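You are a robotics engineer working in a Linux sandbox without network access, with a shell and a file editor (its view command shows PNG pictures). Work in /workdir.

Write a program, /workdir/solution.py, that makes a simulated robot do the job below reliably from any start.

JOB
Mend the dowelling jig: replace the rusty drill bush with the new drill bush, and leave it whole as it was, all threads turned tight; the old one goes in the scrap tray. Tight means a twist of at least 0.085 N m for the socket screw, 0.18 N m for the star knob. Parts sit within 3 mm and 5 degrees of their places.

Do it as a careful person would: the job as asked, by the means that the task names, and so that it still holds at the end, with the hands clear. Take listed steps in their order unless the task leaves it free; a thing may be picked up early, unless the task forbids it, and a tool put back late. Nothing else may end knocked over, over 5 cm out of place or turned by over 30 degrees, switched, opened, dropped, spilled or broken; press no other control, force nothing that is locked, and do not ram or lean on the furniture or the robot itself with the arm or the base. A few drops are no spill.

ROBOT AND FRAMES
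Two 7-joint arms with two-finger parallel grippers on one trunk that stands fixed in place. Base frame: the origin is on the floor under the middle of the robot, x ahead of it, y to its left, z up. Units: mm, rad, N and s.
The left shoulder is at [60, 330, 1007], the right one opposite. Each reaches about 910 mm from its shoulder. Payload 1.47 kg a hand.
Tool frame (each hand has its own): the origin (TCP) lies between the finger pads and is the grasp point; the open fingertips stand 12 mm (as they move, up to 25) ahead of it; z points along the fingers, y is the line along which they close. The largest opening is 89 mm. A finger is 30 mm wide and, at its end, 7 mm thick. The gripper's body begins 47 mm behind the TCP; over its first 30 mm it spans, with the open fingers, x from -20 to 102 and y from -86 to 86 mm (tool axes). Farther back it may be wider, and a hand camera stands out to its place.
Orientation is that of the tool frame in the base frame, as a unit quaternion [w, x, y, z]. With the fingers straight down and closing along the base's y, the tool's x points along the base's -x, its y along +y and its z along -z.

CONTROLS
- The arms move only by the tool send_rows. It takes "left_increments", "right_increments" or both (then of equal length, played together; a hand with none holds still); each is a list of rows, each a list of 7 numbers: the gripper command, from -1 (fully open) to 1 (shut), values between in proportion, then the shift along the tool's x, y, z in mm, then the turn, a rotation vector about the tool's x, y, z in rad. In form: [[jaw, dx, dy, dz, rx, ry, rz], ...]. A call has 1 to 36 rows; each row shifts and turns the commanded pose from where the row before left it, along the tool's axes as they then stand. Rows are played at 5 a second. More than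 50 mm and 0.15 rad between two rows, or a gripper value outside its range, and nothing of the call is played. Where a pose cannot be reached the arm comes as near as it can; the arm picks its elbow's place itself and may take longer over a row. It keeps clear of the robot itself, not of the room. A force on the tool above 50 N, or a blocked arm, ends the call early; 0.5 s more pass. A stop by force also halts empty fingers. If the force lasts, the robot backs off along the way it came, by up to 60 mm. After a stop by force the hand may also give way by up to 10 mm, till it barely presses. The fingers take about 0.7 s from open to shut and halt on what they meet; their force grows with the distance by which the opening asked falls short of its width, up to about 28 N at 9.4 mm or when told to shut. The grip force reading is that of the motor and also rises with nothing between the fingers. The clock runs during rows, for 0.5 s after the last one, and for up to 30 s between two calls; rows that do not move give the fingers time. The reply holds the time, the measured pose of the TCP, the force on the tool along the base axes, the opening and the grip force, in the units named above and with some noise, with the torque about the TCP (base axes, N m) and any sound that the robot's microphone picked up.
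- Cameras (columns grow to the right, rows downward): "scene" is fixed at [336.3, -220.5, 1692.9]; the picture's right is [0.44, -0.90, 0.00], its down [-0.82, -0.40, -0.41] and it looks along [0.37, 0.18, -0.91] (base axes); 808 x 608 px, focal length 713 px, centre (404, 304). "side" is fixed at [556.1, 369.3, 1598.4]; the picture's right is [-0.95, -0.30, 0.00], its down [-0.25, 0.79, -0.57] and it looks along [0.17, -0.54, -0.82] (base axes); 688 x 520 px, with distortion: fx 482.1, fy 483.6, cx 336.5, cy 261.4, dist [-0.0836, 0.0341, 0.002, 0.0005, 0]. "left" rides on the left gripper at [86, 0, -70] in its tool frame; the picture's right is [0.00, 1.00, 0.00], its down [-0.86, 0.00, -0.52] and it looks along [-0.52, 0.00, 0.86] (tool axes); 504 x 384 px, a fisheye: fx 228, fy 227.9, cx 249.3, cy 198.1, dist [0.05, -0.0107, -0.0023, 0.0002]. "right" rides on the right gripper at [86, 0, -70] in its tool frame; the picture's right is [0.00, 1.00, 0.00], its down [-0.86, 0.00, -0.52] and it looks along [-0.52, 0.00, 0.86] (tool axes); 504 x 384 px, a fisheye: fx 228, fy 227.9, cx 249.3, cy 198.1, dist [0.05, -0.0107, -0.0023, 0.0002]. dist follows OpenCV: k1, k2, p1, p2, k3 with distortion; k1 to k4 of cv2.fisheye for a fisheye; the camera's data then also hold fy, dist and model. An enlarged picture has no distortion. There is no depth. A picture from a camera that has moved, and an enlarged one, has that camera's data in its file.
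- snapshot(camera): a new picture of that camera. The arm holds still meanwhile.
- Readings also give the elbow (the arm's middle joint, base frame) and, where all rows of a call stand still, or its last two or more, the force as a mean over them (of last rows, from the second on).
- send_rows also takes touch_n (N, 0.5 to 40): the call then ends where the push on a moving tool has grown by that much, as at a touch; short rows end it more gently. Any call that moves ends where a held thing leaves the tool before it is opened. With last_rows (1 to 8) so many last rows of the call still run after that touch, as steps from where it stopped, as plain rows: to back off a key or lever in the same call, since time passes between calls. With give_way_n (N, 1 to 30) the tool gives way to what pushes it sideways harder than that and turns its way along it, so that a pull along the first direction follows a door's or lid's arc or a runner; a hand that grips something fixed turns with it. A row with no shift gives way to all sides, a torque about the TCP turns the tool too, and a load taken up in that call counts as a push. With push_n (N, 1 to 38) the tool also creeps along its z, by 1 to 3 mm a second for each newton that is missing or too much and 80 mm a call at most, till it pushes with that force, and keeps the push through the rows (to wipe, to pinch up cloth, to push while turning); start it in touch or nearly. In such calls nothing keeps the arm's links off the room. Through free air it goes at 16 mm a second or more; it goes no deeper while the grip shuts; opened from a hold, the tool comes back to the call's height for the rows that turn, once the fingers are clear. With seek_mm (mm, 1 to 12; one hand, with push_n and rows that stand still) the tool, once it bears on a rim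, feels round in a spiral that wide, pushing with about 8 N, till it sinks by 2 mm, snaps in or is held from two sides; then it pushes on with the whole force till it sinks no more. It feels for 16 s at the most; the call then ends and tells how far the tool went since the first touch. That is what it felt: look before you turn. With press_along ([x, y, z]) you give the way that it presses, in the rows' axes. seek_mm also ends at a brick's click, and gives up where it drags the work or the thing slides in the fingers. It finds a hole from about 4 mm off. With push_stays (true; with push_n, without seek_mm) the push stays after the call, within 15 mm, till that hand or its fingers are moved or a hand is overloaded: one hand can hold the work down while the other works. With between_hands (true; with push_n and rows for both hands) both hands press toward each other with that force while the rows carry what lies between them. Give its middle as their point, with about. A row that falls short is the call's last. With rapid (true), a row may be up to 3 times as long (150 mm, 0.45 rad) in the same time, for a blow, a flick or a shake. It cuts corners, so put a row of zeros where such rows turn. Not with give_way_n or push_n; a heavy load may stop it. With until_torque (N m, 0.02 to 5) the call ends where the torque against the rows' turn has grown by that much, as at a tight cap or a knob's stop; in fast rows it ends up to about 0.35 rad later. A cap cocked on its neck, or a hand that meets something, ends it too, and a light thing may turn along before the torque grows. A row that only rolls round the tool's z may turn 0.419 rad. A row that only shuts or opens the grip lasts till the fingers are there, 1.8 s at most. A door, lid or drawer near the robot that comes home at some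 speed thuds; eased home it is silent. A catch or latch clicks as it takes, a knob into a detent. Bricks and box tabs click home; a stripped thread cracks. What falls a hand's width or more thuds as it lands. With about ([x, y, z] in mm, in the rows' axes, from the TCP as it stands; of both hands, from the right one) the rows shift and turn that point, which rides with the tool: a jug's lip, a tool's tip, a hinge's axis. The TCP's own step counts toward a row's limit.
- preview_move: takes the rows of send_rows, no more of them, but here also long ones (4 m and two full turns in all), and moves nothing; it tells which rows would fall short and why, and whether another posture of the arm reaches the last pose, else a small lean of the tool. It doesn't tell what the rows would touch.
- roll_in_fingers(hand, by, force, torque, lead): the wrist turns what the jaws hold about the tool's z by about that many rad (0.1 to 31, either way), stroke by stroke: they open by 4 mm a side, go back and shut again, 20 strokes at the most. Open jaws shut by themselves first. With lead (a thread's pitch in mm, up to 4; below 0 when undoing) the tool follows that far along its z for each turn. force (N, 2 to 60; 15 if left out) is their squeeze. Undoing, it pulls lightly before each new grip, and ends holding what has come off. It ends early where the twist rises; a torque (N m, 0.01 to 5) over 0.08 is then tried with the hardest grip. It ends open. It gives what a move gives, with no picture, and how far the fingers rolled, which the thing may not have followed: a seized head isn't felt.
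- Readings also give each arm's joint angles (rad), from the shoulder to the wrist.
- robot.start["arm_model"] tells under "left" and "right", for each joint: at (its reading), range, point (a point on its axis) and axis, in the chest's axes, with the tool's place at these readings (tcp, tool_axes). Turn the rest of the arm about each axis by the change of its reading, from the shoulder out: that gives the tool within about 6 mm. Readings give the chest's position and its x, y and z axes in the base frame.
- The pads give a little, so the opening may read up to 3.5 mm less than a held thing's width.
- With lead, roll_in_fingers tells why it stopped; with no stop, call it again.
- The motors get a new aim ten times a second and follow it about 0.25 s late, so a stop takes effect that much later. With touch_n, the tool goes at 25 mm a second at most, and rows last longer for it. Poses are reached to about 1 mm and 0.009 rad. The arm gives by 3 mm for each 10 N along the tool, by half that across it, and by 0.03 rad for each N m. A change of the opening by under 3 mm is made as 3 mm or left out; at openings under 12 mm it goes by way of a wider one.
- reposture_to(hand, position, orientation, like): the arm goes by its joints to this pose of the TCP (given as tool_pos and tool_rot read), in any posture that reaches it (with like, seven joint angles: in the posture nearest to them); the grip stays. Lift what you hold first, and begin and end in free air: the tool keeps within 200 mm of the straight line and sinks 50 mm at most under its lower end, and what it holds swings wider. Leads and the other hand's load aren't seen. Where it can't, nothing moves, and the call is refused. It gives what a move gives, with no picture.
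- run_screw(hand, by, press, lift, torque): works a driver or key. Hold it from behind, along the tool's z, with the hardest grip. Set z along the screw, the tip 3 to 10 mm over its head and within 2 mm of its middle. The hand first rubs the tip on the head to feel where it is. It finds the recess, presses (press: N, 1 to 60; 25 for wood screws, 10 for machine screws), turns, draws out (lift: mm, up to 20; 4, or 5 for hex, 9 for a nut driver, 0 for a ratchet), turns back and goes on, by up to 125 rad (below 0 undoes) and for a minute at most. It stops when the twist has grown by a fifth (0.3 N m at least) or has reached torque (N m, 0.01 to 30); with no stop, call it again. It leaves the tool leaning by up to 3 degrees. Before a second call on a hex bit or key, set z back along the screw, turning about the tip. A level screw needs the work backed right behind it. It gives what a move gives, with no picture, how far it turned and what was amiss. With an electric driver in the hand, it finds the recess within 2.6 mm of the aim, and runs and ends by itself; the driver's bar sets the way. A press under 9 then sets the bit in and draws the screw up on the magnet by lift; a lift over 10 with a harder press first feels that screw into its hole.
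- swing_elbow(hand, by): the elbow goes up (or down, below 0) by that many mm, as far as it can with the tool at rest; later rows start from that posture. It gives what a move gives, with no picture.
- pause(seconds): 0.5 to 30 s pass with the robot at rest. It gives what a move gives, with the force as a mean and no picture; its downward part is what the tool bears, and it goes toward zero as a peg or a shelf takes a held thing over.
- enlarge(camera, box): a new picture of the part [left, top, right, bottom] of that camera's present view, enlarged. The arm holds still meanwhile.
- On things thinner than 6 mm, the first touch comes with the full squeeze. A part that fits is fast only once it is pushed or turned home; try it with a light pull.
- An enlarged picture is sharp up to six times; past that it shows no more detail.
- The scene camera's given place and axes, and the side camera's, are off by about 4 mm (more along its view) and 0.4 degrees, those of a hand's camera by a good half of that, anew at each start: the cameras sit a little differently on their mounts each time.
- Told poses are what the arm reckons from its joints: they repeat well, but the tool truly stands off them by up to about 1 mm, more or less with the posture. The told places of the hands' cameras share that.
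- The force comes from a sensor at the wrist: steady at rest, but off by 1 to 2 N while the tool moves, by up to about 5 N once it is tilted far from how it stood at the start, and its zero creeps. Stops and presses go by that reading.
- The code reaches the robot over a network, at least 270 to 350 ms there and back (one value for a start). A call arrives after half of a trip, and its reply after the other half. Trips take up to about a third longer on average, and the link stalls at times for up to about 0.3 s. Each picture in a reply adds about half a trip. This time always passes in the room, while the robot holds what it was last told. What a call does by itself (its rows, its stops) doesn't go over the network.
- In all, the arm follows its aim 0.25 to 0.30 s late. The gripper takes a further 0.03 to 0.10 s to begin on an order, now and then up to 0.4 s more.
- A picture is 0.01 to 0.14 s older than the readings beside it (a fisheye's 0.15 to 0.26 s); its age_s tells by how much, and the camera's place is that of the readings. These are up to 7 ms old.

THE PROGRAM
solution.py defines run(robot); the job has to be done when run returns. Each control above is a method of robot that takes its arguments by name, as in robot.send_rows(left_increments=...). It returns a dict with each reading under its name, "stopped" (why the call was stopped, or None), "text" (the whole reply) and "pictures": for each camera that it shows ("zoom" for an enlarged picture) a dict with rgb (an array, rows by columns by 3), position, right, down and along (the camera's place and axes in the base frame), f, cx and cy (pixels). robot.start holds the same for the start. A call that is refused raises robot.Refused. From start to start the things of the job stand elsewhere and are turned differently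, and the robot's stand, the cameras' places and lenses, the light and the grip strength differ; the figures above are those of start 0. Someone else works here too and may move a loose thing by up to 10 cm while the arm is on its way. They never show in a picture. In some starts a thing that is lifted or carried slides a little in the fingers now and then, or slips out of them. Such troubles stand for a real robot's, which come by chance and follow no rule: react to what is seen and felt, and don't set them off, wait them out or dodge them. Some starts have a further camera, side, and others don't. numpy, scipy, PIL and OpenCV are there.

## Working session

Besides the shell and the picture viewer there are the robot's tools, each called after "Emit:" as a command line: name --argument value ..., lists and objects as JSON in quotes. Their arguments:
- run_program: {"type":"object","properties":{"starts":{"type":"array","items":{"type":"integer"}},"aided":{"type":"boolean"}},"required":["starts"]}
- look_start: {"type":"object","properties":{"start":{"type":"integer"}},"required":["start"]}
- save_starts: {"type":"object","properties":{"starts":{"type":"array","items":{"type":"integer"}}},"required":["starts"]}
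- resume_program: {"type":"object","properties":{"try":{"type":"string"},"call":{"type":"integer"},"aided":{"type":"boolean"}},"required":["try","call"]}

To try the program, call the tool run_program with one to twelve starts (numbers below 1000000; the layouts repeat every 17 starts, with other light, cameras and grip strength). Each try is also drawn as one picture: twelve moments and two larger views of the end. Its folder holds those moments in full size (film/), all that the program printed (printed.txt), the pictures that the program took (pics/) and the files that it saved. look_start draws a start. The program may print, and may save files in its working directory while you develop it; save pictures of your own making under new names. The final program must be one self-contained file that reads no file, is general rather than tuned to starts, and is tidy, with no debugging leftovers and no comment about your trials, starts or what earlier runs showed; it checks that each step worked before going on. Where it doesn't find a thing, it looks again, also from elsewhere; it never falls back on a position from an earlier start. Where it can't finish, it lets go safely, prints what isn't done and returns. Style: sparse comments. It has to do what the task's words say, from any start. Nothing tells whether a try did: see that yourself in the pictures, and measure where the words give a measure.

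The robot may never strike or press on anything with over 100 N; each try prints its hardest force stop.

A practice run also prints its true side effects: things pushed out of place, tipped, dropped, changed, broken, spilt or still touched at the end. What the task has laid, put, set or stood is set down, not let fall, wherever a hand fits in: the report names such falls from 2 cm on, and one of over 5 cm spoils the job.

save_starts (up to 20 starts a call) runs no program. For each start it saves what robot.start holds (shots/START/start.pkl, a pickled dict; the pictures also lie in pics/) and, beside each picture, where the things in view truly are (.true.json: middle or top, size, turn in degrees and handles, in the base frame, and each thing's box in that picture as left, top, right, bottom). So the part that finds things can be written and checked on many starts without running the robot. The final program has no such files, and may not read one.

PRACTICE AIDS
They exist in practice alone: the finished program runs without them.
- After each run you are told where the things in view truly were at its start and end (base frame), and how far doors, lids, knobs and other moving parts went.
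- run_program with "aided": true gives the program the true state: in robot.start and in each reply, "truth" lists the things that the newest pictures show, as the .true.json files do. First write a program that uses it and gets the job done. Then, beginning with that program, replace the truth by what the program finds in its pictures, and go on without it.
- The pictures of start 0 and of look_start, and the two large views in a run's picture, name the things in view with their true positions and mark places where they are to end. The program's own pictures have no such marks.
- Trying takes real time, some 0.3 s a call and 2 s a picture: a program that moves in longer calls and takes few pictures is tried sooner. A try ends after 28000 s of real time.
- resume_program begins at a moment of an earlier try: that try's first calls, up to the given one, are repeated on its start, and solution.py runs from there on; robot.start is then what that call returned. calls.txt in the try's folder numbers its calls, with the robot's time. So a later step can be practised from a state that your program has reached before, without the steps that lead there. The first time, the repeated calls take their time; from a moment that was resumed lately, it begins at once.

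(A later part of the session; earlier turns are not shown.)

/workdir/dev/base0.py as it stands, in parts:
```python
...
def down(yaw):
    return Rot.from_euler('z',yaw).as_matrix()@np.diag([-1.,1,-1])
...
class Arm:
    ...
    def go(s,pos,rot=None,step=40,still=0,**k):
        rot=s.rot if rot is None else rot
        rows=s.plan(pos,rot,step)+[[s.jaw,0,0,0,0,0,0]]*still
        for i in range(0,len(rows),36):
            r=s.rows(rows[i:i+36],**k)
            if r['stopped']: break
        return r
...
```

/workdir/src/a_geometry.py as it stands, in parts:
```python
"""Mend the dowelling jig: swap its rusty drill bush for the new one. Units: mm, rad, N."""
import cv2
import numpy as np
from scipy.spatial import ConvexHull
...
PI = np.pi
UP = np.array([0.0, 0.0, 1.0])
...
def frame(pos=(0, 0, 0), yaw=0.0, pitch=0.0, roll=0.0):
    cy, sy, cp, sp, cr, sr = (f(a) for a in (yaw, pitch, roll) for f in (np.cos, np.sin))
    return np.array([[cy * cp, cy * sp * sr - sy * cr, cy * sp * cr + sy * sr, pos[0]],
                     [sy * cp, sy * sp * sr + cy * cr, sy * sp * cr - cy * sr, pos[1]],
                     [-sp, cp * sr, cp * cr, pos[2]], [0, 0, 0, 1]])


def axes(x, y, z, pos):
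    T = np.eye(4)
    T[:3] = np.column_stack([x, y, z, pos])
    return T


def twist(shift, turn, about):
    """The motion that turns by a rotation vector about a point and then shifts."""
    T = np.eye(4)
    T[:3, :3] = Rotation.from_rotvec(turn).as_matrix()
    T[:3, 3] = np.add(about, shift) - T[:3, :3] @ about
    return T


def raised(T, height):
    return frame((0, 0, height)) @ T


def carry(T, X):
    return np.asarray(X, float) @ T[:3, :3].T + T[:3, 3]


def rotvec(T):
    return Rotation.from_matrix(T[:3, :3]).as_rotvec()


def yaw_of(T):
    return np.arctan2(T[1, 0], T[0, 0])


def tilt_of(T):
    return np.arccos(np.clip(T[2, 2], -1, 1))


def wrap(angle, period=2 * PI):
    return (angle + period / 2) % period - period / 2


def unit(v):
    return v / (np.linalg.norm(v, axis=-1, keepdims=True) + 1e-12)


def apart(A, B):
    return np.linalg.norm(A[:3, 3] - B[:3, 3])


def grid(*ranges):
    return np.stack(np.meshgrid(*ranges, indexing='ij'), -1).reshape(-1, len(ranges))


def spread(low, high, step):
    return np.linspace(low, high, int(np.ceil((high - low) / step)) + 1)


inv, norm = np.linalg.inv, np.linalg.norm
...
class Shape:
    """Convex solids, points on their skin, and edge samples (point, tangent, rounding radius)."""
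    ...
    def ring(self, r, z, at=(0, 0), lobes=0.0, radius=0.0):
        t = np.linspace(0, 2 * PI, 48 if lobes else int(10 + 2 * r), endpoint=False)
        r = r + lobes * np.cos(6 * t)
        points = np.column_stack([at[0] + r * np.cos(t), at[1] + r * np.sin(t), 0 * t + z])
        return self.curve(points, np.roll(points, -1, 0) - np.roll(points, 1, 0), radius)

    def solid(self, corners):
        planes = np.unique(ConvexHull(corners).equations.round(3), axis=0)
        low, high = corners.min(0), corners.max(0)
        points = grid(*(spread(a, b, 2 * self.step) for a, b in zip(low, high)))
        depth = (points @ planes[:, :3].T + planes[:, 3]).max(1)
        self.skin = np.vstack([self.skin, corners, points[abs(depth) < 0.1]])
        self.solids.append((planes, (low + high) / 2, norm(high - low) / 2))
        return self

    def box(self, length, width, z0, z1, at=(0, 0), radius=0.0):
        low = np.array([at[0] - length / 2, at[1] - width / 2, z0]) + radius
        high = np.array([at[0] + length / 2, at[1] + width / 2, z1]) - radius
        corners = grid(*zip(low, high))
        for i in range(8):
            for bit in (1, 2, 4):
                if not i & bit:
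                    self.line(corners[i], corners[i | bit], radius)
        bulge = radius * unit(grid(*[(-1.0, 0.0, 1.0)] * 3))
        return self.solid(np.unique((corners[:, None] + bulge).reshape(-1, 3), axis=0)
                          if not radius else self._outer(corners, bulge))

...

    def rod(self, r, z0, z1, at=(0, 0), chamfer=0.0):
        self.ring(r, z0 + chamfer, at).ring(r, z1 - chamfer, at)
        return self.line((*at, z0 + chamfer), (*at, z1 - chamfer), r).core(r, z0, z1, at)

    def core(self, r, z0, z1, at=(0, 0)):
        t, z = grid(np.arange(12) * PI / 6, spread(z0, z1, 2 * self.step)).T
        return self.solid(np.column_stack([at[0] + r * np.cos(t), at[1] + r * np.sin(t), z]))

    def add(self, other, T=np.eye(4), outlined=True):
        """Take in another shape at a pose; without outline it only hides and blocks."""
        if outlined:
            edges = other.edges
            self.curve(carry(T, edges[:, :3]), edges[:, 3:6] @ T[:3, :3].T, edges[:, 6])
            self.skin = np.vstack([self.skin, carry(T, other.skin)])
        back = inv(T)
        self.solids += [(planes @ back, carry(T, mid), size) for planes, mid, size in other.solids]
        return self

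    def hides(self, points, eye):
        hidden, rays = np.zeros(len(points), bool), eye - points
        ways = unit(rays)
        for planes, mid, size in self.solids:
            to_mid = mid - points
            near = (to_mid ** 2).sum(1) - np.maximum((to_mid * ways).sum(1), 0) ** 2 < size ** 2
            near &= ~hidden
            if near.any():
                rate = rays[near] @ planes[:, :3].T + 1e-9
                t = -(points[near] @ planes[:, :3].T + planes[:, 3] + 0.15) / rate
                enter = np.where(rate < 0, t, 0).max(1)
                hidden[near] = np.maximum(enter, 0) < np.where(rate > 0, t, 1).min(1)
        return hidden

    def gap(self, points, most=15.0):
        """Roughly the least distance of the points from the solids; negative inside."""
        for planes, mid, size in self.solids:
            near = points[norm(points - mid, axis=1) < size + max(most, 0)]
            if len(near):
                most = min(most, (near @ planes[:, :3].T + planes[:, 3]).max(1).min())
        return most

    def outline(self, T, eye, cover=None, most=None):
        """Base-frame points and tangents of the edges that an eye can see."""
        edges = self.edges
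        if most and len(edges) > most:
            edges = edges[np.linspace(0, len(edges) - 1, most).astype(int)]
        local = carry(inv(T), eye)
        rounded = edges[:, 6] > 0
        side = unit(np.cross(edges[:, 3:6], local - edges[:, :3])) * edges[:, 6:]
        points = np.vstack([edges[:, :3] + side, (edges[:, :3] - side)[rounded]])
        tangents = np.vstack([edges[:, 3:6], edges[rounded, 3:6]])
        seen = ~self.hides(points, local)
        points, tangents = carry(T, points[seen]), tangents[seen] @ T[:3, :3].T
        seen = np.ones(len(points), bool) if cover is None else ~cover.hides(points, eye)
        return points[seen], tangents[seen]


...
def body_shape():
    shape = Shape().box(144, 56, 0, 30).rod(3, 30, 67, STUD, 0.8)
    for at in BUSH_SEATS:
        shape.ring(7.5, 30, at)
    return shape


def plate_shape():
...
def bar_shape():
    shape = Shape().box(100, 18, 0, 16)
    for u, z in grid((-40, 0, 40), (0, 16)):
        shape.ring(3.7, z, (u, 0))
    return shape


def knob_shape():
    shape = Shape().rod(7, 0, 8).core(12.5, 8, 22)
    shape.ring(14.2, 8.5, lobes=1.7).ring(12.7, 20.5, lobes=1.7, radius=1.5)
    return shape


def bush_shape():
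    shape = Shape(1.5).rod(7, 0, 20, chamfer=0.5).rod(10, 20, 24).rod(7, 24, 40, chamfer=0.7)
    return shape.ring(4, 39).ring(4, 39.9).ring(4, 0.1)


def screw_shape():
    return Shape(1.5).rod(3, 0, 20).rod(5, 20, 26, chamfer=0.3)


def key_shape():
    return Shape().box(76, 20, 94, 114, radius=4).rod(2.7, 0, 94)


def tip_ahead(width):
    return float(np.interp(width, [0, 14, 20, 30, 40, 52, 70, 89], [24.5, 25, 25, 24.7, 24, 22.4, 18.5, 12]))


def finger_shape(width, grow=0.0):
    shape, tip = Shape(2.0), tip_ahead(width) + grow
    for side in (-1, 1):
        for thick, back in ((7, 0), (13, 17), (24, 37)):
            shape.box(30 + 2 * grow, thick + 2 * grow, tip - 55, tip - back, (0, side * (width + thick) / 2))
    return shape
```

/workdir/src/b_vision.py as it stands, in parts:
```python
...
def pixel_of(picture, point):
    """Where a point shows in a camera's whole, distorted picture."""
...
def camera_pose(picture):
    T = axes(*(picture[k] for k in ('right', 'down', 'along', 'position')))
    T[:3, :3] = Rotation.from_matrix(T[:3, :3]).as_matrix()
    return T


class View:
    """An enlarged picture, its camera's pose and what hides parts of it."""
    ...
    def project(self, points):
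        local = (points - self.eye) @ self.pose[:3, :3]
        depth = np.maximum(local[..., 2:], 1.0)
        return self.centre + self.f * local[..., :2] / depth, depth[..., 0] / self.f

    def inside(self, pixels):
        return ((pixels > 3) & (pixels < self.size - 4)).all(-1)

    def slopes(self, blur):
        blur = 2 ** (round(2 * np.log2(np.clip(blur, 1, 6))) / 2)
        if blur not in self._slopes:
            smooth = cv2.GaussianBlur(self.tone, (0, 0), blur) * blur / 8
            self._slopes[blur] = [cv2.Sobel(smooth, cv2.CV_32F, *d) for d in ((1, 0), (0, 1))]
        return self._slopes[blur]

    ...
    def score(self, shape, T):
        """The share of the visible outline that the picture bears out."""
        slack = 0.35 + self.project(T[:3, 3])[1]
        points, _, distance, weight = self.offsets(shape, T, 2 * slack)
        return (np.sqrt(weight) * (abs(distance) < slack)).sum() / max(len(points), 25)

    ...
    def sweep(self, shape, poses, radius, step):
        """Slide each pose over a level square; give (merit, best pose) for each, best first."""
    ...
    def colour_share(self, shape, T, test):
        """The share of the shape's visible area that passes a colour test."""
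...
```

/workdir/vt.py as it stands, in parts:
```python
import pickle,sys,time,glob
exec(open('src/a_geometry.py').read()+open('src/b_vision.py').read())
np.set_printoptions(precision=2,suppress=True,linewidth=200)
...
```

```bash
cd /workdir/src; python3 - <<'E'
s=open('a_geometry.py').read()
s=s.replace("self.solids.append((planes, (low + high) / 2, norm(high - low) / 2))","self.solids.append((planes, corners, (low + high) / 2, norm(high - low) / 2))")
s=s.replace("self.solids += [(planes @ back, carry(T, mid), size) for planes, mid, size in other.solids]","""for planes, corners, mid, size in other.solids:
            self.solids.append((planes @ back, carry(T, corners), carry(T, mid), size))""")
s=s.replace("for planes, mid, size in self.solids:\n            to_mid","for planes, _, mid, size in self.solids:\n            to_mid")
a=s.index("    def gap("); b=s.index("    def outline(")
s=s[:a]+s[b:]
a=s.index("        bulge = radius"); b=s.index("    def rod(")
s=s[:a]+'''        if radius:
            corners = (corners[:, None] + radius * unit(grid(*[(-1.0, 0.0, 1.0)] * 3))).reshape(-1, 3)
        return self.solid(corners[ConvexHull(corners).vertices])

'''+s[b:]
s=s[:s.index("def bush_shape")]+'''def bush_shape():
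    shape = Shape(1.5).rod(7, 0, 20, chamfer=0.7).rod(10, 20, 24).rod(7, 24, 40, chamfer=0.8)
    return shape.ring(4, 39.9).ring(4, 0.1)


def screw_shape():
    return Shape(1.5).rod(3, 0, 20).rod(5, 20, 26, chamfer=0.3)


def key_shape():
    return Shape().box(76, 20, 94, 114, radius=4).rod(2.7, 0, 94)


def block_shape():
    return Shape().box(36, 40, 0, 45).ring(3.5, 45)


def board_shape():
    return Shape(6.0).box(310, 640, -9, 0).box(30, 100, 0, 16, (-70, 250)).box(40, 40, 0, 14, (80, 261))


def tray_shape():
    shape = Shape().box(76, 100, 0, 4)
    shape.edges = shape.edges[:0]
    for side in (-1, 1):
        shape.box(4, 104, 0, 22, (side * 40.5, 0), 1.5).box(79, 4, 0, 22, (0, side * 53), 1.5)
    return shape


def tip_ahead(width):
    return float(np.interp(width, [0, 14, 20, 30, 40, 52, 70, 89], [24.5, 25, 25, 24.7, 24, 22.4, 18.5, 12]))


@lru_cache(None)
def finger_shape(width, grow=0.0):
    shape, tip = Shape(2.0), tip_ahead(width) + grow
    for side in (-1, 1):
        for thick, back in ((7, 0), (13, 17), (22, 34), (40, 50)):
            shape.box(30 + 2 * grow, thick + 2 * grow, tip - 60, tip - back, (0, side * (width + thick) / 2))
    return shape


@lru_cache(None)
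def hand_points(width):
    body = Shape(3.5).box(44, 172, -110, -45).box(84, 60, -110, -45, (62, 0))
    return np.vstack([finger_shape(width).skin, body.skin, Shape(8.0).core(58, -300, -110).skin])
'''
s=s.replace("import cv2\n","from functools import lru_cache\n\nimport cv2\n")
open('a_geometry.py','w').write(s)
E
cat > c_world.py <<'E'


# ---------------------------------------------------------------- things

def is_blue(r, g, b):
    return (b > 1.5 * r + 8) & (b > 1.1 * g)


def is_red(r, g, b):
    return (r > 1.45 * g + 8) & (r > 1.45 * b)


def is_brown(r, g, b):
    return (r > 1.2 * g + 4) & (r > 1.3 * b + 4)


def is_yellow(r, g, b):
    return (g > 1.9 * b + 10) & (r > 0.9 * g) & (r < 1.35 * g)


class Grip:
    """Pads close on a part at a point; the hand's x axis takes one of the headings (None: any)."""

    def __init__(self, point, width, depth, headings=None, gap=12):
        self.point, self.width, self.depth = np.array(point, float), width, depth
        self.headings, self.opening = headings, min(width + gap, 89)

    def tool(self, heading, lean=0.0, depth=None, aside=0.0):
        """The tool's pose in the part's frame."""
        ahead = tip_ahead(self.width) - (self.depth if depth is None else depth)
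        return frame(self.point, heading, 0, PI) @ frame(pitch=lean) @ frame((aside, 0, -ahead))


class Part:
    """A thing whose pose is kept in its parent's frame: another part, a hand, or none."""

    def __init__(self, name, shape, period=0.0, colour=None, grips=(), rests=()):
        self.name, self.shape, self.period, self.colour = name, shape, period, colour
        self.grips, self.rests = grips, [frame(pitch=p, roll=r) for p, r in ((0, 0), *rests)]
        self.parent, self.offset, self.seat = None, None, None

    @property
    def pose(self):
        return self.offset if self.parent is None else self.parent.pose @ self.offset

    @pose.setter
    def pose(self, T):
        self.offset = T if self.parent is None else inv(self.parent.pose) @ T

    def attach(self, parent, T=None):
        T = self.pose if T is None else T
        self.parent = parent
        self.pose = T

    def rides_on(self, other):
        return self is other or (isinstance(self.parent, Part) and self.parent.rides_on(other))

    def resting(self, rest, xy, yaw, floor):
        """The pose that lies in this rest on a level floor, its middle over xy."""
        T = frame(yaw=yaw) @ rest
        points = carry(T, self.shape.skin)
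        middle = (points.min(0) + points.max(0)) / 2
        return frame((*(xy - middle[:2]), floor - points[:, 2].min())) @ T


class Relief:
    """The height of whatever stands on the bench, in 1 mm cells."""
    CORNER, CELLS = np.array([300, -900]), (900, 1800)

    def __init__(self, shapes, bench):
        self.height, self.grown = np.full(self.CELLS, bench, np.float32), {}
        solids = [corners for shape in shapes for _, corners, _, _ in shape.solids]
        for corners in sorted(solids, key=lambda c: c[:, 2].max()):
            hull = cv2.convexHull(np.rint(16 * (corners[:, :2] - self.CORNER)[:, ::-1]).astype(np.int32))
            cv2.fillConvexPoly(self.height, hull, float(corners[:, 2].max()), cv2.LINE_8, 4)

    def cells(self, points):
        return tuple(np.clip(np.rint(points[..., :2] - self.CORNER), 0, np.subtract(self.CELLS, 1)).astype(int).T)

    def under(self, points, margin=0):
        if margin not in self.grown:
            disc = cv2.getStructuringElement(cv2.MORPH_ELLIPSE, (2 * margin + 1,) * 2)
            self.grown[margin] = cv2.dilate(self.height, disc)
        return self.grown[margin][self.cells(points)]

    def clearance(self, points, T, margin):
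        points = carry(T, points)
        return (points[:, 2] - self.under(points, margin)).min()

    def room(self, floor):
        """For each cell, the distance to the nearest one that is not bare floor."""
        return cv2.distanceTransform((abs(self.height - floor) < 2).astype(np.uint8), cv2.DIST_L2, 5)
E
cat > d_arm.py <<'E'


# ---------------------------------------------------------------- the arms

class Trouble(Exception):
    """A step did not work; it may be tried again."""


class Link:
    """The robot, and its newest readings."""

    def __init__(self, robot):
        self.robot, self.readings = robot, robot.start

    def call(self, control, **arguments):
        try:
            reply = getattr(self.robot, control)(**arguments)
        except self.robot.Refused as why:
            raise Trouble(f'{control} was refused: {why}')
        if 'left_tool_pos' in reply:
            self.readings = reply
        return reply

    def enlarge(self, camera, whole, points):
        """An enlarged picture that holds the points; whole is a plain picture with the camera's data."""
        pixels = np.array([pixel_of(whole, p) for p in points])
        size = np.array(whole['rgb'].shape[1::-1])
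        half = np.minimum(max(np.ptp(pixels, axis=0).max() / 2, size[0] / 20), size / 2)
        middle = np.clip((pixels.min(0) + pixels.max(0)) / 2, half, size - half)
        box = [int(v) for v in (*(middle - half), *(middle + half))]
        return self.call('enlarge', camera=camera, box=box)['pictures']['zoom']


class Arm:
    WRIST, CRANK, LENGTH = 247, 76, 648     # TCP to wrist, the wrist's offset, wrist to shoulder at most
    ROLL = 2.8                              # usable travel of the last joint, either way

    def __init__(self, link, name):
        self.link, self.name, self.side = link, name, 1 if name == 'right' else -1
        start = link.readings
        self.shoulder = np.add(start['chest position'], start['arm_model'][name]['point'][0])
        self.whole = start['pictures'][name]
        self.sag, self.mend = 0.0, np.eye(4)
        self.mount = inv(self.pose) @ camera_pose(self.whole)
        self.jaw, self.held = 1 - 2 * self.width / 89, None

    def read(self, what):
        return self.link.readings[f'{self.name}_{what}']

    @property
    def pose(self):
        T = frame(np.add(self.read('tool_pos'), self.sag * UP))
        T[:3, :3] = Rotation.from_quat(np.roll(self.read('tool_rot'), -1)).as_matrix()
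        return T

    @property
    def width(self):
        return self.read('gripper_width')

    @property
    def force(self):
        return np.array(self.link.readings.get(f'{self.name}_mean force', self.read('wrist_force')))

    @property
    def last_joint(self):
        return self.side * self.read('joint angles')[6]

    def outward(self, pos, z):
        way = (pos - self.WRIST * z - self.shoulder) * [1, 1, 0]
        return unit(way - (way @ z) * z)

    def spare(self, T):
        """How much farther the arm could stretch at a pose."""
        pos, z = T[:3, 3], T[:3, 2]
        return self.LENGTH - norm(pos - self.WRIST * z - self.CRANK * self.outward(pos, z) - self.shoulder)

    def roll(self, T):
        """The turn of the hand from camera outward: about what the last joint has to give."""
        out = self.outward(T[:3, 3], T[:3, 2])
        return np.arctan2(-out @ T[:3, 1], out @ T[:3, 0])

    def posed(self, pos, roll=0.0, z=-UP):
        out = self.outward(np.asarray(pos, float), z)
        return axes(out, np.cross(z, out), z, pos) @ frame(yaw=roll)

    def reaches(self, T, rise=0.0):
        return abs(self.roll(T)) < 2.6 and 10 < min(self.spare(T), self.spare(raised(T, rise) + 0)) < 290

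    def between(self, start, goal, step, turn):
        """Poses from start to goal; the hand rolls the way that the last joint can go."""
        first, last = self.roll(start), self.roll(goal)
        if abs(first) > 2:
            first = self.last_joint + wrap(first - self.last_joint)
        if abs(last) > 2.7:
            last = first + wrap(last - first)
        swing = abs(last - first) + 1.1 * norm(goal[:3, 2] - start[:3, 2]) + apart(start, goal) / 450
        n = int(max(apart(start, goal) / step, swing / turn)) + 1
        mixed = (start + (goal - start) * i / n for i in range(1, n + 1))
        return [self.posed(T[:3, 3], first + (last - first) * (i + 1) / n, unit(T[:3, 2]))
                for i, T in enumerate(mixed)]

    def rows_through(self, poses, start=None):
        rows, here = [], self.pose if start is None else start
        for T in poses:
            step = inv(here) @ T
            n = int(max(norm(step[:3, 3]) / 48, norm(rotvec(step)) / 0.148)) + 1
            part = twist([0, 0, 0], rotvec(step) / n, np.zeros(3))[:3, :3]
            shift = step[:3, 3] / n
            for _ in range(n):
                rows.append([self.jaw, *shift, *rotvec(step) / n])
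                shift = part.T @ shift
            here = T
        return rows

    def rest_rows(self, n=1):
        return [[self.jaw, 0, 0, 0, 0, 0, 0]] * n

    def roll_rows(self, angle, ahead=0.0, most=0.4):
        n = int(abs(angle) / most) + 1
        return [[self.jaw, 0, 0, ahead / n, 0, 0, angle / n]] * n

    def send(self, rows, **options):
        """Play rows; gives why they were stopped, if they were."""
        stopped = None
        for i in range(0, len(rows), 36):
            options[f'{self.name}_increments'] = np.array(rows[i:i + 36], float).tolist()
            stopped = self.link.call('send_rows', **options)['stopped']
            if stopped:
                break
        self.check_hold(stopped)
        return stopped

    def check_hold(self, stopped):
        part = self.held
        if part and ('left the tool' in (stopped or '') or self.width < self.held_width - 4):
            self.forget()
            part.lost = True
            raise Trouble(f'the {part.name} left the fingers')

    def follow(self, poses, **options):
        stopped = self.send(self.rows_through(poses), **options)
        if stopped or apart(self.pose, poses[-1]) > 8 or norm(rotvec(inv(self.pose) @ poses[-1])) > 0.06:
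            raise Trouble(f'the {self.name} arm did not get there ({stopped})')

    def move(self, goal, step=30.0):
        self.follow(self.between(self.pose, goal, step, 0.14))

    def feel(self, goal, step=2.0, force=4.0):
        """Go to a near pose until something is touched; gives the distance that was left."""
        self.send(self.rows_through(self.between(self.pose, goal, step, 0.05)), touch_n=force)
        return self.pose[2, 3] - goal[2, 3]

    def settle(self, goal, point=(0, 0, 0), within=0.35):
        """Correct the pose until a point of the tool stands where the goal has it."""
        for _ in range(4):
            miss = carry(goal, point) - carry(self.pose, point)
            turn = rotvec(goal @ inv(self.pose))
            if norm(miss[:2]) < within and abs(miss[2]) < 1 and norm(turn) < 0.012:
                return
            turn = turn * (norm(turn) > 0.006)
            self.follow([twist(0.85 * miss, turn, carry(self.pose, point)) @ self.pose])

    def set_jaw(self, width):
        self.jaw = float(np.clip(1 - 2 * width / 89, -1, 1))

    def grip(self, part, width):
        self.jaw = 1.0
        self.send(self.rest_rows())
        if not -3.5 < self.width - width < 2.5:
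            raise Trouble(f'the fingers closed to {self.width} mm on the {part.name}')
        self.hold(part)

    def hold(self, part):
        self.held, self.held_width = part, self.width
        part.attach(self)

    def forget(self, parent=None):
        if self.held:
            self.held.attach(parent)
        self.held = None

    def release(self, opening, parent=None):
        self.forget(parent)
        self.set_jaw(opening)
        self.send(self.rest_rows())

    def unfold(self, goal):
        """Go to a pose in free air, in the posture with the elbow straight up."""
        way = goal[:3, 3] - self.shoulder
        like = [self.side * np.arctan2(way[1], way[0]), 0.4, 0, 1.5, 0, 1.2, self.side * self.roll(goal)]
        self.link.call('reposture_to', hand=self.name, position=(goal[:3, 3] - self.sag * UP).tolist(),
                       orientation=np.roll(Rotation.from_matrix(goal[:3, :3]).as_quat(), 1).tolist(),
                       like=[float(q) for q in like])

    def picture(self, points):
        """An enlarged picture from the hand's camera that holds the points."""
        lens = self.pose @ self.mend @ self.mount
        whole = dict(self.whole, **dict(zip(('right', 'down', 'along', 'position'), lens[:3].T)))
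        picture = self.link.enlarge(self.name, whole, points)
        pose = self.pose @ self.mend @ inv(self.pose) @ raised(camera_pose(picture), self.sag)
        return View(picture, pose, Shape().add(finger_shape(round(self.width), 0.7), self.pose, False))
E
```

```text
(no output)
```

```bash
cd /workdir/src; python3 - <<'E'
s=open('c_world.py').read()
s=s.replace("self.parent, self.offset, self.seat = None, None, None","self.parent, self.offset, self.seat, self.lost = None, None, None, False")
a=s.index("    def room(")
s=s[:a]+'''    def room(self, floor):
        """For each cell, the distance to the nearest thing; the floor's own edge may come nearer."""
        things, edge = (cv2.distanceTransform(free.astype(np.uint8), cv2.DIST_L2, 5)
                        for free in (self.height < floor + 2, self.height > floor - 2))
        return np.minimum(things, np.where(edge > 6, edge + 14, 0))
'''
open('c_world.py','w').write(s)
s=open('d_arm.py').read()
s=s.replace("self.spare(raised(T, rise) + 0)","self.spare(raised(T, rise))")
open('d_arm.py','w').write(s)
E
cat > e_bench.py <<'E'


# ---------------------------------------------------------------- knowing where things are

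MAT, BENCH = 749.0, 740.0
SURE = 0.6          # share of an outline that must be seen to believe a pose
QUARTER = PI / 2


class Bench:
    """The things on the bench, and the looking that keeps their poses true."""

    def __init__(self, robot):
        self.link = Link(robot)
        self.right, self.left = Arm(self.link, 'right'), Arm(self.link, 'left')
        self.fixed = {name: np.eye(4) for name in ('scene', 'side') if name in robot.start['pictures']}
        lengthwise, lying = (0, PI), ((0, QUARTER - 0.15), (0, QUARTER + 0.09))
        bush_grips = [Grip((0, 0, 33), 14, 6.5), Grip((0, 0, 22), 20, 6)]
        self.board = Part('board', board_shape(), 2 * PI)
        self.block = Part('key block', block_shape(), PI)
        self.tray = Part('scrap tray', tray_shape(), PI, is_yellow)
        self.key = Part('hex key', key_shape(), PI, is_red,
                        [Grip((0, 0, 104), 20, 16, lengthwise, 20), Grip((0, 0, 104), 76, 6, (QUARTER, -QUARTER))],
                        [(0, QUARTER), (0, QUARTER - 0.07)])
        self.body = Part('jig', body_shape(), 2 * PI, is_blue,
                         [Grip((u, 0, 24), 56, 5, lengthwise, 16) for u in (-42, 42)])
        self.plate = Part('keeper plate', plate_shape(), 2 * PI, None, [Grip((0, 0, 5), 52, 3, lengthwise)])
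        self.bar = Part('stop bar', bar_shape(), PI, is_red,
                        [Grip((0, 0, 8), 18, 0.5, lengthwise, 9), Grip((0, 0, 8), 16, 4, lengthwise)], [(0, QUARTER)])
        self.knob = Part('star knob', knob_shape(), PI / 3, None, [Grip((0, 0, 15), 28, 7, np.arange(6) * PI / 3, 11)])
        self.screws = [Part('socket screw', screw_shape(), 0, None, [Grip((0, 0, 23), 10, 1.8, None, 8)], lying[:1])
                       for _ in SCREW_SEATS]
        self.bushes = [Part('drill bush', bush_shape(), 0, None, bush_grips, lying) for _ in BUSH_SEATS]
        self.new = Part('new bush', bush_shape(), 0, None, bush_grips, (*lying, (0, PI)))
        seats = [(self.block, self.board, (-72, -250, 0)), (self.key, self.block, (0, 0, 4)),
                 (self.plate, self.body, (0, 0, 34)), (self.bar, self.body, (*STUD, 44)),
                 (self.knob, self.body, (*STUD, 60)),
                 *((screw, self.plate, (*at, -10)) for screw, at in zip(self.screws, SCREW_SEATS)),
                 *((bush, self.body, (*at, 10)) for bush, at in zip(self.bushes, BUSH_SEATS))]
        for part, parent, at in seats:
            part.parent, part.offset = part.seat = parent, frame(at)
        self.key.offset = self.key.offset @ frame(yaw=QUARTER)
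        self.key.seat = self.block, self.key.offset
        self.parts = [self.board, self.tray, self.body, self.new] + [part for part, _, _ in seats]

    @staticmethod
    def root(part):
        while isinstance(part.parent, Part) and part.name != 'hex key':
            part = part.parent
        return part

    def known(self, *without):
        return [p for p in self.parts if self.root(p).offset is not None and not self.root(p).lost
                and not any(p.rides_on(other) for other in without)]

    def figure(self, part):
        """The shape of a part with all that rides on it."""
        def within(p):
            return np.eye(4) if p is part else within(p.parent) @ p.offset
        shape = Shape()
        for p in self.parts:
            if p.rides_on(part):
                shape.add(p.shape, within(p), outlined=p is part or p is not self.key)
        return shape

    def relief(self, *without):
        held = [arm.held for arm in (self.left, self.right) if arm.held]
        shapes = [Shape().add(p.shape, p.pose, False) for p in self.known(*without, *held)]
        behind = Shape(50).box(200, 440, 0, 260, (345, 0))
        return Relief(shapes + [Shape().add(behind, self.board.pose, False)], BENCH)

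    def zoom(self, camera, points, *subjects):
        """A view from a hand (an Arm) or a fixed camera, with all but its subjects as cover."""
        if isinstance(camera, Arm):
            view = camera.picture(points)
        else:
            picture = self.link.enlarge(camera, self.link.robot.start['pictures'][camera], points)
            view = View(picture, self.fixed[camera] @ camera_pose(picture), Shape())
        for part in self.known(*subjects):
            view.cover.add(part.shape, part.pose, False)
        return view

    @staticmethod
    def around(points, margin):
        return grid(*zip(points.min(0) - [margin, margin, 0], points.max(0) + [margin, margin, 0]))

    def rate(self, view, part, shape, T):
        share = 1.0 if part.colour is None else view.colour_share(shape, T, part.colour)
        return view.score(shape, T) * min(1.0, 0.3 + 10 * share)

    def match(self, view, part, T, radius=8.0, turn=0.12, ways=FLAT):
        """The best (rating, pose) of a part near an expected pose."""
        shape = self.figure(part)
        middle = carry(T, shape.skin.mean(0))
        size = norm(carry(T, shape.skin)[:, :2] - middle[:2], axis=1).max()
        step = max(radius / 9, 0.7)
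        turns = [0] if not part.period and tilt_of(T) < 0.3 else spread(-turn, turn, 1.5 * step / size)
        found = view.sweep(shape, [twist([0, 0, 0], a * UP, middle) @ T for a in turns], radius, step)
        poses = [fit([view], shape, F, ways, 1.5 * step + 0.5) for _, F in found[:2]]
        return max(((self.rate(view, part, shape, F), F) for F in poses), key=lambda f: f[0], default=(0, T))

    def scan(self, view, part, centre, radius):
        """Likely (rating, pose) of a part lying anyhow within a radius, best first."""
        shape, relief = self.figure(part), self.relief(part)
        size = np.ptp(shape.skin, axis=0).max()
        step, cell = np.clip(size / 30, 1.5, 4), max(24, size / 2.5)
        if part.colour:
            mask = part.colour(*view.rgb.astype(float).transpose(2, 0, 1))
        else:
            mask = np.hypot(*(norm(g, axis=2) for g in view.slopes(1))) > 0.07
        mask = mask.astype(np.uint8)
        for _, corners, _, size_of in view.cover.solids:
            if size_of < 100 and part is not self.body and corners[:, 2].max() > MAT + 5:
                hull = cv2.convexHull(np.clip(view.project(corners)[0], -3000, 3000).astype(np.int32))
                cv2.fillConvexPoly(mask, hull, 0)
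                cv2.polylines(mask, [hull], True, 0, 5)
        total = cv2.integral(np.pad(mask, 100))
        span, found = spread(-radius, radius, cell), []
        for xy in centre[:2] + grid(span, span):
            floor = min(relief.under(xy), MAT + 44)
            pixel, scale = view.project(np.array([*xy, floor + 15]))
            if not view.inside(pixel):
                continue
            (u, v), r = pixel.astype(int) + 100, min(int(0.7 * cell / scale), 99)
            if (total[v + r, u + r] + total[v - r, u - r] - total[v + r, u - r] - total[v - r, u + r]) * scale < 25:
                continue
            floors = {floor, min(floor, MAT)} if part is not self.body else {MAT}
            poses = [part.resting(rest, xy, yaw, z) for z in floors for rest in part.rests
                     for yaw in self.yaws(part, rest, 3.5 * step / size)]
            found += view.sweep(shape, poses, 0.6 * cell, step)[:4]
        poses = [fit([view], shape, T, FLAT, 1.5 * step) for _, T in sorted(found, key=lambda f: -f[0])[:16]]
        rated = sorted(((self.rate(view, part, shape, T), T) for T in poses), key=lambda f: -f[0])
        return [(rating, T) for rating, T in rated if relief.clearance(shape.skin, T, 0) > -60]

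    @staticmethod
    def yaws(part, rest, step):
        period = part.period if abs(rest[2, 2]) > 0.9 else 2 * PI
        return spread(0, period, step)[:-1] if period else [0.0]

    def survey(self):
        """Find the board, and on or near it the jig, the tray and the new bush."""
        for camera in self.fixed:
            middle = np.array([720, -100, MAT])
            view = self.zoom(camera, self.around(middle[None], 420), self.board)
            shape = self.figure(self.board)
            found = view.sweep(shape, [frame(middle, yaw) for yaw in spread(-0.2, 0.2, 0.025)], 240, 6)
            T = fit([view], shape, found[0][1], FLAT, 9)
            if view.score(shape, T) > 0.35:
                self.board.pose = T
                break
        else:
            raise Trouble('the board was not found')
        self.tray.pose = self.board.pose @ frame((85, -250, 0))
        self.body.pose, self.new.pose = self.board.pose, self.board.pose @ frame((40, 270, 0))
        self.body.lost = self.new.lost = True
        for camera in self.fixed:
            view = self.zoom(camera, carry(self.board.pose, self.board.shape.skin), self.body)
            for rating, T in self.scan(view, self.body, self.board.pose[:3, 3], 340)[:1]:
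                if rating > 0.45:
                    self.body.pose, self.body.lost = T, False
                    return
        raise Trouble('the jig was not found')
E
cat > f_hands.py <<'E'


# ---------------------------------------------------------------- handling things

class Plan:
    def __init__(self, arm, grip, grasp, goal):
        self.arm, self.grip, self.grasp, self.goal = arm, grip, grasp, goal


class Handler(Bench):
    """Finds, takes, carries and puts down."""
    SAFE = MAT + 95     # empty fingertips travel above this

    def parking(self, arm):
        return arm.posed(arm.shoulder * [1, 1, 0] + [520, -210 * arm.side, 980])

    def park(self, arm):
        if apart(arm.pose, self.parking(arm)) > 30:
            self.travel(arm, self.parking(arm))

    def hand(self, arm, opening=0):
        points = hand_points(round(max(arm.width, opening)))
        if arm.held:
            points = np.vstack([points, carry(arm.held.offset, self.figure(arm.held).skin)])
        return points

    def go(self, arm, goal, opening=None):
        self.park(self.left if arm is self.right else self.right)
        self.travel(arm, goal, opening)

    def travel(self, arm, goal, opening=None):
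        """Rise, pass over whatever is in the way and come down; a load is carried low."""
        relief, points, start = self.relief(), self.hand(arm, opening or 0), arm.pose
        poses = [start] + arm.between(start, goal, 9, 0.046)
        margin, over = (6, 7) if arm.held else (9, 12)
        need = np.array([T[2, 3] + over - relief.clearance(points, T, margin) for T in poses])
        need = np.array([need[max(i - 2, 0):i + 3].max() for i in range(len(need))])
        if not arm.held and norm(goal[:2, 3] - start[:2, 3]) > 30:
            need = np.maximum(need, self.SAFE + 25)
        index = np.arange(len(poses))
        level = np.linspace(start[2, 3], goal[2, 3], len(poses))
        if arm.held:
            level = np.maximum(start[2, 3] - 9 * index, goal[2, 3] - 9 * index[::-1]).clip(level.min())
        heights = np.maximum(level, (need - 9 * abs(index[:, None] - index)).max(1))
        route = [raised(poses[i], heights[i] - poses[i][2, 3]) for i in sorted({*index[::3], index[-1]})]
        rows = arm.rows_through(arm.between(start, route[0], 25, 0.1)) if heights[0] > start[2, 3] + 1 else []
        if opening:
            arm.set_jaw(opening)
        rows += arm.rest_rows(bool(rows)) + arm.rows_through(route[1:], route[0] if rows else start)
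        if heights[-1] > goal[2, 3] + 0.01:
            rows += arm.rest_rows() + arm.rows_through(arm.between(route[-1], goal, 20, 0.1), route[-1])
        arm.arrive(arm.send(rows), goal)

    def lookout(self, point, height, arms, roll=0.0):
        """An arm, and its pose with the camera about over a point."""
        for back in (60, 20, 100, -20, 150, 210):
            for arm in arms:
                T = arm.posed((*point[:2], height), roll)
                T = arm.posed(carry(T, (-back, 0, 0)), roll)
                if arm.spare(T) > 15 and norm((T[:3, 3] - arm.shoulder)[:2]) > 470:
                    return arm, T
        return None, None

    def see(self, arm, part, radius=8.0, turn=0.12):
        """Measure a part from where the hand is; if it is not there, search and give False."""
        part = self.root(part)
        if not part.lost and self.measure(arm, part, radius, turn):
            return True
        if arm.held:
            raise Trouble(f'the {part.name} is not where it was')
        self.search(part)
        return False

    def measure(self, arm, part, radius=8.0, turn=0.12):
        outline = carry(part.pose, self.figure(part).skin)
        view = self.zoom(arm, self.around(outline, radius), part)
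        ways = np.eye(6) if part is self.key else LEVEL if part is self.body and not arm.held else FLAT
        rating, T = self.match(view, part, part.pose, radius, turn, ways)
        if rating > SURE:
            part.pose, part.lost = T, False
        return rating > SURE

    def refine(self, arm, part, shape=None, ways=SHIFT):
        """A close look at one part, or a feature of it; gives its pose."""
        shape = shape or part.shape
        view = self.zoom(arm, self.around(carry(part.pose, shape.skin), 6), part)
        T = fit([view], shape, part.pose, ways, 1.5)
        return T if view.score(shape, T) > 0.4 else part.pose

    def search(self, part):
        """Look for a part near its last place, then farther off and from other sides."""
        part.lost, last = True, part.pose
        middle = np.array([*carry(last, part.shape.skin.mean(0))[:2], MAT])
        tiles = middle + 230 * np.array([(0, 0, 0), (0, -1, 0), (0, 1, 0), (1, 0, 0), (-1, 0, 0), (0, -2, 0)])
        looks = [(middle, 0.0), (middle, 'scene'), (middle, 2.0), (middle, 'side'), (middle, -2.0)]
        for centre, source in looks + [(tile, source) for source in ('scene', 0.0) for tile in tiles[1:]]:
            if source in self.fixed:
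                self.park(self.left)
                self.park(self.right)
            elif isinstance(source, str):
                continue
            else:
                source, T = self.lookout(centre, MAT + 190, self.arms_for(centre), source)
                if source is None:
                    continue
                self.go(source, T, 89)
            part.attach(None, last)
            view = self.zoom(source, self.around(centre[None], 135), part)
            for rating, T in self.scan(view, part, centre, 130)[:2]:
                if rating > 0.5 and self.confirm(part, T):
                    return
        part.pose = last
        raise Trouble(f'the {part.name} was not found')

    def confirm(self, part, T):
        """Check a likely pose from close by, against the other ways the part may lie there."""
        middle = carry(T, part.shape.skin.mean(0))
        arm, goal = self.lookout(middle, MAT + 150, self.arms_for(middle))
        if arm is None:
            return False
        self.go(arm, goal, 89)
        view = self.zoom(arm, self.around(carry(T, part.shape.skin), 14), part)
        floor = carry(T, part.shape.skin)[:, 2].min()
        poses = [T] + [part.resting(rest, middle[:2], yaw_of(T) + flip, floor)
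                       for rest in part.rests for flip in (0, PI) if len(part.rests) > 1]
        rating, T = max((self.match(view, part, T, 12, 0.25) for T in poses), key=lambda f: f[0])
        if rating > SURE:
            part.pose, part.lost = T, False
        return rating > SURE

    def arms_for(self, point):
        near = self.right.spare(self.right.posed((*point[:2], MAT + 150))) > -40
        return [self.right, self.left] if near or point[1] < 0 else [self.left, self.right]

    def inspect(self, arm):
        """Measure how the held part sits in the fingers."""
        part = arm.held
        shape = self.figure(part)
        for radius in (3, 12):
            view = self.zoom(arm, self.around(carry(part.pose, shape.skin), radius + 2), part)
            moves = grid(spread(-radius, radius, radius / 3), spread(-radius, radius, radius / 2) / 40)
            poses = [arm.pose @ twist([0, 0, dz], [0, turn, 0], [0, 0, 15]) @ part.offset for dz, turn in moves]
            found = view.sweep(shape, poses, radius, radius / 5)[:4]
            poses = [fit([view], shape, T, np.eye(6), 1.5, shape.skin.mean(0))
                     for T in [part.pose] + [T for _, T in found]]
            ratings = [view.score(shape, T) - 0.01 * apart(T, part.pose) for T in poses]
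            if max(ratings) > 0.55:
                part.pose = poses[np.argmax(ratings)]
                return
        raise Trouble(f'the {part.name} sits badly in the fingers')

    def grasps(self, part, arm, leans, roll):
        """(cost, grip, tool pose in the part's frame) for the ways that a hand can come at a part."""
        up, found = part.pose[2, :3], []
        for rank, grip in enumerate(part.grips):
            headings = grip.headings
            if headings is None:
                headings = np.arange(24) * PI / 12 if abs(up[2]) > 0.9 else np.arctan2(up[1], up[0]) + [0, PI]
            for heading, lean in grid(headings, leans):
                T = part.pose @ grip.tool(heading, lean)
                slope = np.arccos(np.clip(-T[2, 2], -1, 1))
                if slope < 1.1 and abs(T[2, 1]) < 0.12 and arm.reaches(T, 45):
                    cost = 12 * slope + 3 * rank + abs(arm.roll(T) - roll) + 0.05 * max(40 - arm.spare(T), 0)
                    found.append((cost, grip, heading, lean))
        return sorted(found, key=lambda f: f[0])

    def fits(self, arm, grip, T, relief):
        opening = grip.opening + 14 * (arm is self.left)
        return all(relief.clearance(hand_points(min(w, 89)), T, 1) > 1 for w in (grip.width, opening))

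    def plan(self, part, goals, arms, leans=(0.0,), roll=0.0):
        """The cheapest arm, grasp and goal with which a part can be taken and put, or None."""
        relief, best, least = self.relief(part), None, np.inf
        for extra, arm in enumerate(arms):
            for cost, grip, heading, lean in self.grasps(part, arm, leans, roll):
                cost += 4 * extra
                if cost >= least:
                    break
                for depth, aside in grid([grip.depth, grip.depth / 2, 0], [0, 7, -7] if lean else [0]):
                    grasp = grip.tool(heading, lean, depth - 7 * abs(np.sin(lean)), aside)
                    if (depth == grip.depth or lean) and self.fits(arm, grip, part.pose @ grasp, relief):
                        break
                else:
                    continue
                for more, goal in goals:
                    T = goal @ grasp
                    total = cost + more + 0.3 * abs(arm.roll(T) - roll) + 6 * np.arccos(np.clip(-T[2, 2], -1, 1))
                    if cost + more >= least:
                        break
                    if total < least and T[2, 2] < -0.45 and arm.reaches(T, 30) and self.fits(arm, grip, T, relief):
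                        best, least = Plan(arm, grip, grasp, goal), total
        return best

    def spots(self, part, rest=np.eye(4)):
        """(cost, pose) of free places on the mat in easy reach of the right hand, best first."""
        relief, here, found = self.relief(part), part.pose, []
        room = relief.room(MAT)
        places = carry(self.board.pose, grid(spread(-150, 150, 10), spread(-310, 310, 10), [0]))
        reach = norm((places - self.right.shoulder)[:, :2], axis=1)
        places = places[(reach > 500) & (reach < 680) & (room[relief.cells(places)] > 20)]
        for turn in np.arange(-12, 12) * PI / 12:
            T = part.resting(rest, np.zeros(2), yaw_of(here) + turn, MAT)
            foot = carry(T, part.shape.skin)[::3] * [1, 1, 0]
            free = room[relief.cells(places[:, None] + foot)].min(0)
            cost = (norm((places - here[:3, 3])[:, :2], axis=1) / 40 + abs(turn) * (part.period > 2)
                    + np.maximum(28 - free, 0) / 2 + 1e3 * (free < 12))
            found += [(cost[i], frame((*places[i, :2], 0)) @ T) for i in np.argsort(cost)[:12] if cost[i] < 1e3]
        return sorted(found, key=lambda f: f[0])

    def approach(self, part, choose):
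        """Plan, look from over the part, and bring the open fingers round it; gives the plan."""
        for _ in range(4):
            if self.root(part).lost:
                self.search(self.root(part))
            plan = choose()
            if plan is None:
                raise Trouble(f'there is no way to take the {part.name}')
            arm, T = plan.arm, part.pose @ plan.grasp
            opening = min(plan.grip.opening + 14 * (arm is self.left), 89)
            rise = max(self.SAFE + 25 - T[2, 3], 45)
            while rise > 45 and arm.spare(raised(T, rise)) < 8:
                rise -= 5
            self.go(arm, raised(T, rise), max(opening, 40))
            if self.see(arm, part) and apart(T, part.pose @ plan.grasp) < 10:
                break
        else:
            raise Trouble(f'the {part.name} does not stay put')
        if part is not self.root(part) and part is not self.plate:
            part.pose = self.refine(arm, part, ways=FLAT)
        T = part.pose @ plan.grasp
        if part is self.key and plan.grasp[2, 2] < -0.99:
            T = frame(T[:3, 3], yaw_of(T), 0, PI)
        top = carry(part.pose, self.figure(part).skin)[:, 2].max()
        over = raised(T, min(top + 28 - T[2, 3], rise))
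        arm.set_jaw(opening)
        arm.move(over, 20)
        arm.settle(over, within=0.6)
        left = arm.feel(T, 4)
        if left > 3:
            raise Trouble(f'the fingers met something over the {part.name}')
        if arm.link.readings['stopped']:
            arm.move(raised(arm.pose, 1))
        return plan

    def take(self, part, choose):
        plan = self.approach(part, choose)
        self.close_on(plan.arm, part, plan.grip)
        return plan

    @staticmethod
    def close_on(arm, part, grip):
        arm.grip(part, grip.width)
        off = carry(part.offset, grip.point)[1]
        part.offset = frame((0, -off, 0)) @ part.offset

    def draw_out(self, arm, height):
        """Lift the held part straight up; it must come freely."""
        zero = arm.force[2]
        arm.send(arm.rows_through(arm.between(arm.pose, raised(arm.pose, 4), 2, 0.1)) + arm.rest_rows(2))
        if arm.force[2] < zero - 4.5:
            arm.move(raised(arm.pose, -2))
            raise Trouble(f'the {arm.held.name} is stuck')
        arm.move(raised(arm.pose, height - 4), 8)

    def put(self, plan):
        """Set the held part down by feel at the plan's goal."""
        arm = plan.arm
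        T = plan.goal @ inv(arm.held.offset)
        self.go(arm, raised(T, 17 if arm.held is self.plate else 8))
        arm.feel(raised(T, -7), 2, 3)
        self.let_go(arm, plan.grip)

    def let_go(self, arm, grip, parent=None):
        part = arm.held
        arm.release(min(grip.opening + 14 * (arm is self.left), 89), parent)
        if parent is None:
            self.lay(part)
        top = carry(part.pose, self.figure(part).skin)[:, 2].max()
        arm.move(raised(arm.pose, top + 38 - arm.pose[2, 3]), 15)

    def lay(self, part):
        """Take a part that was let go to be lying in its nearest rest."""
        T = part.pose
        middle = carry(T, part.shape.skin)
        middle = (middle.min(0) + middle.max(0))[:2] / 2
        rest = max(part.rests, key=lambda R: R[2, 2] * T[2, 2] + norm(R[2, :2]) * norm(T[2, :2]))
        yaw = yaw_of(T) if abs(rest[2, 2]) > 0.9 else np.arctan2(T[1, 2], T[0, 2]) - np.arctan2(rest[1, 2], rest[0, 2])
        part.pose = part.resting(rest, middle, yaw, min(self.relief(part).under(middle), MAT + 4))

    def handy(self, part):
        """Whether a part stands upright and clear on the mat, in reach of the right hand."""
        if part.lost or part.parent is not None or tilt_of(part.pose) > 0.1:
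            return False
        clear = self.relief(part).clearance(part.shape.skin, raised(part.pose, 3), 8) > 0
        return clear and self.plan(part, [(0, part.pose)], [self.right]) is not None

    def fetch(self, part):
        """Bring a loose part, however it lies, to stand handy."""
        arms, leans = [self.right, self.left], np.radians(np.arange(-120, 121, 10))

        def choose():
            return (self.plan(part, self.spots(part), arms, leans)
                    or self.plan(part, self.spots(part, part.rests[min(1, len(part.rests) - 1)]), arms, leans))
        for _ in range(5):
            if part.lost:
                self.search(part)
            if self.handy(part):
                return
            self.put(self.take(part, choose))
        raise Trouble(f'the {part.name} could not be stood up')
E
python3 - <<'E'
s=open('/workdir/src/d_arm.py').read()
s=s.replace('''    def follow(self, poses, **options):
        stopped = self.send(self.rows_through(poses), **options)
        if stopped or apart(self.pose, poses[-1]) > 8 or norm(rotvec(inv(self.pose) @ poses[-1])) > 0.06:
            raise Trouble(f'the {self.name} arm did not get there ({stopped})')
''','''    def arrive(self, stopped, goal):
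        if stopped or apart(self.pose, goal) > 8 or norm(rotvec(inv(self.pose) @ goal)) > 0.06:
            raise Trouble(f'the {self.name} arm did not get there ({stopped})')

    def follow(self, poses):
        self.arrive(self.send(self.rows_through(poses)), poses[-1])
''')
open('/workdir/src/d_arm.py','w').write(s)
E
```

```text
(no output)
```

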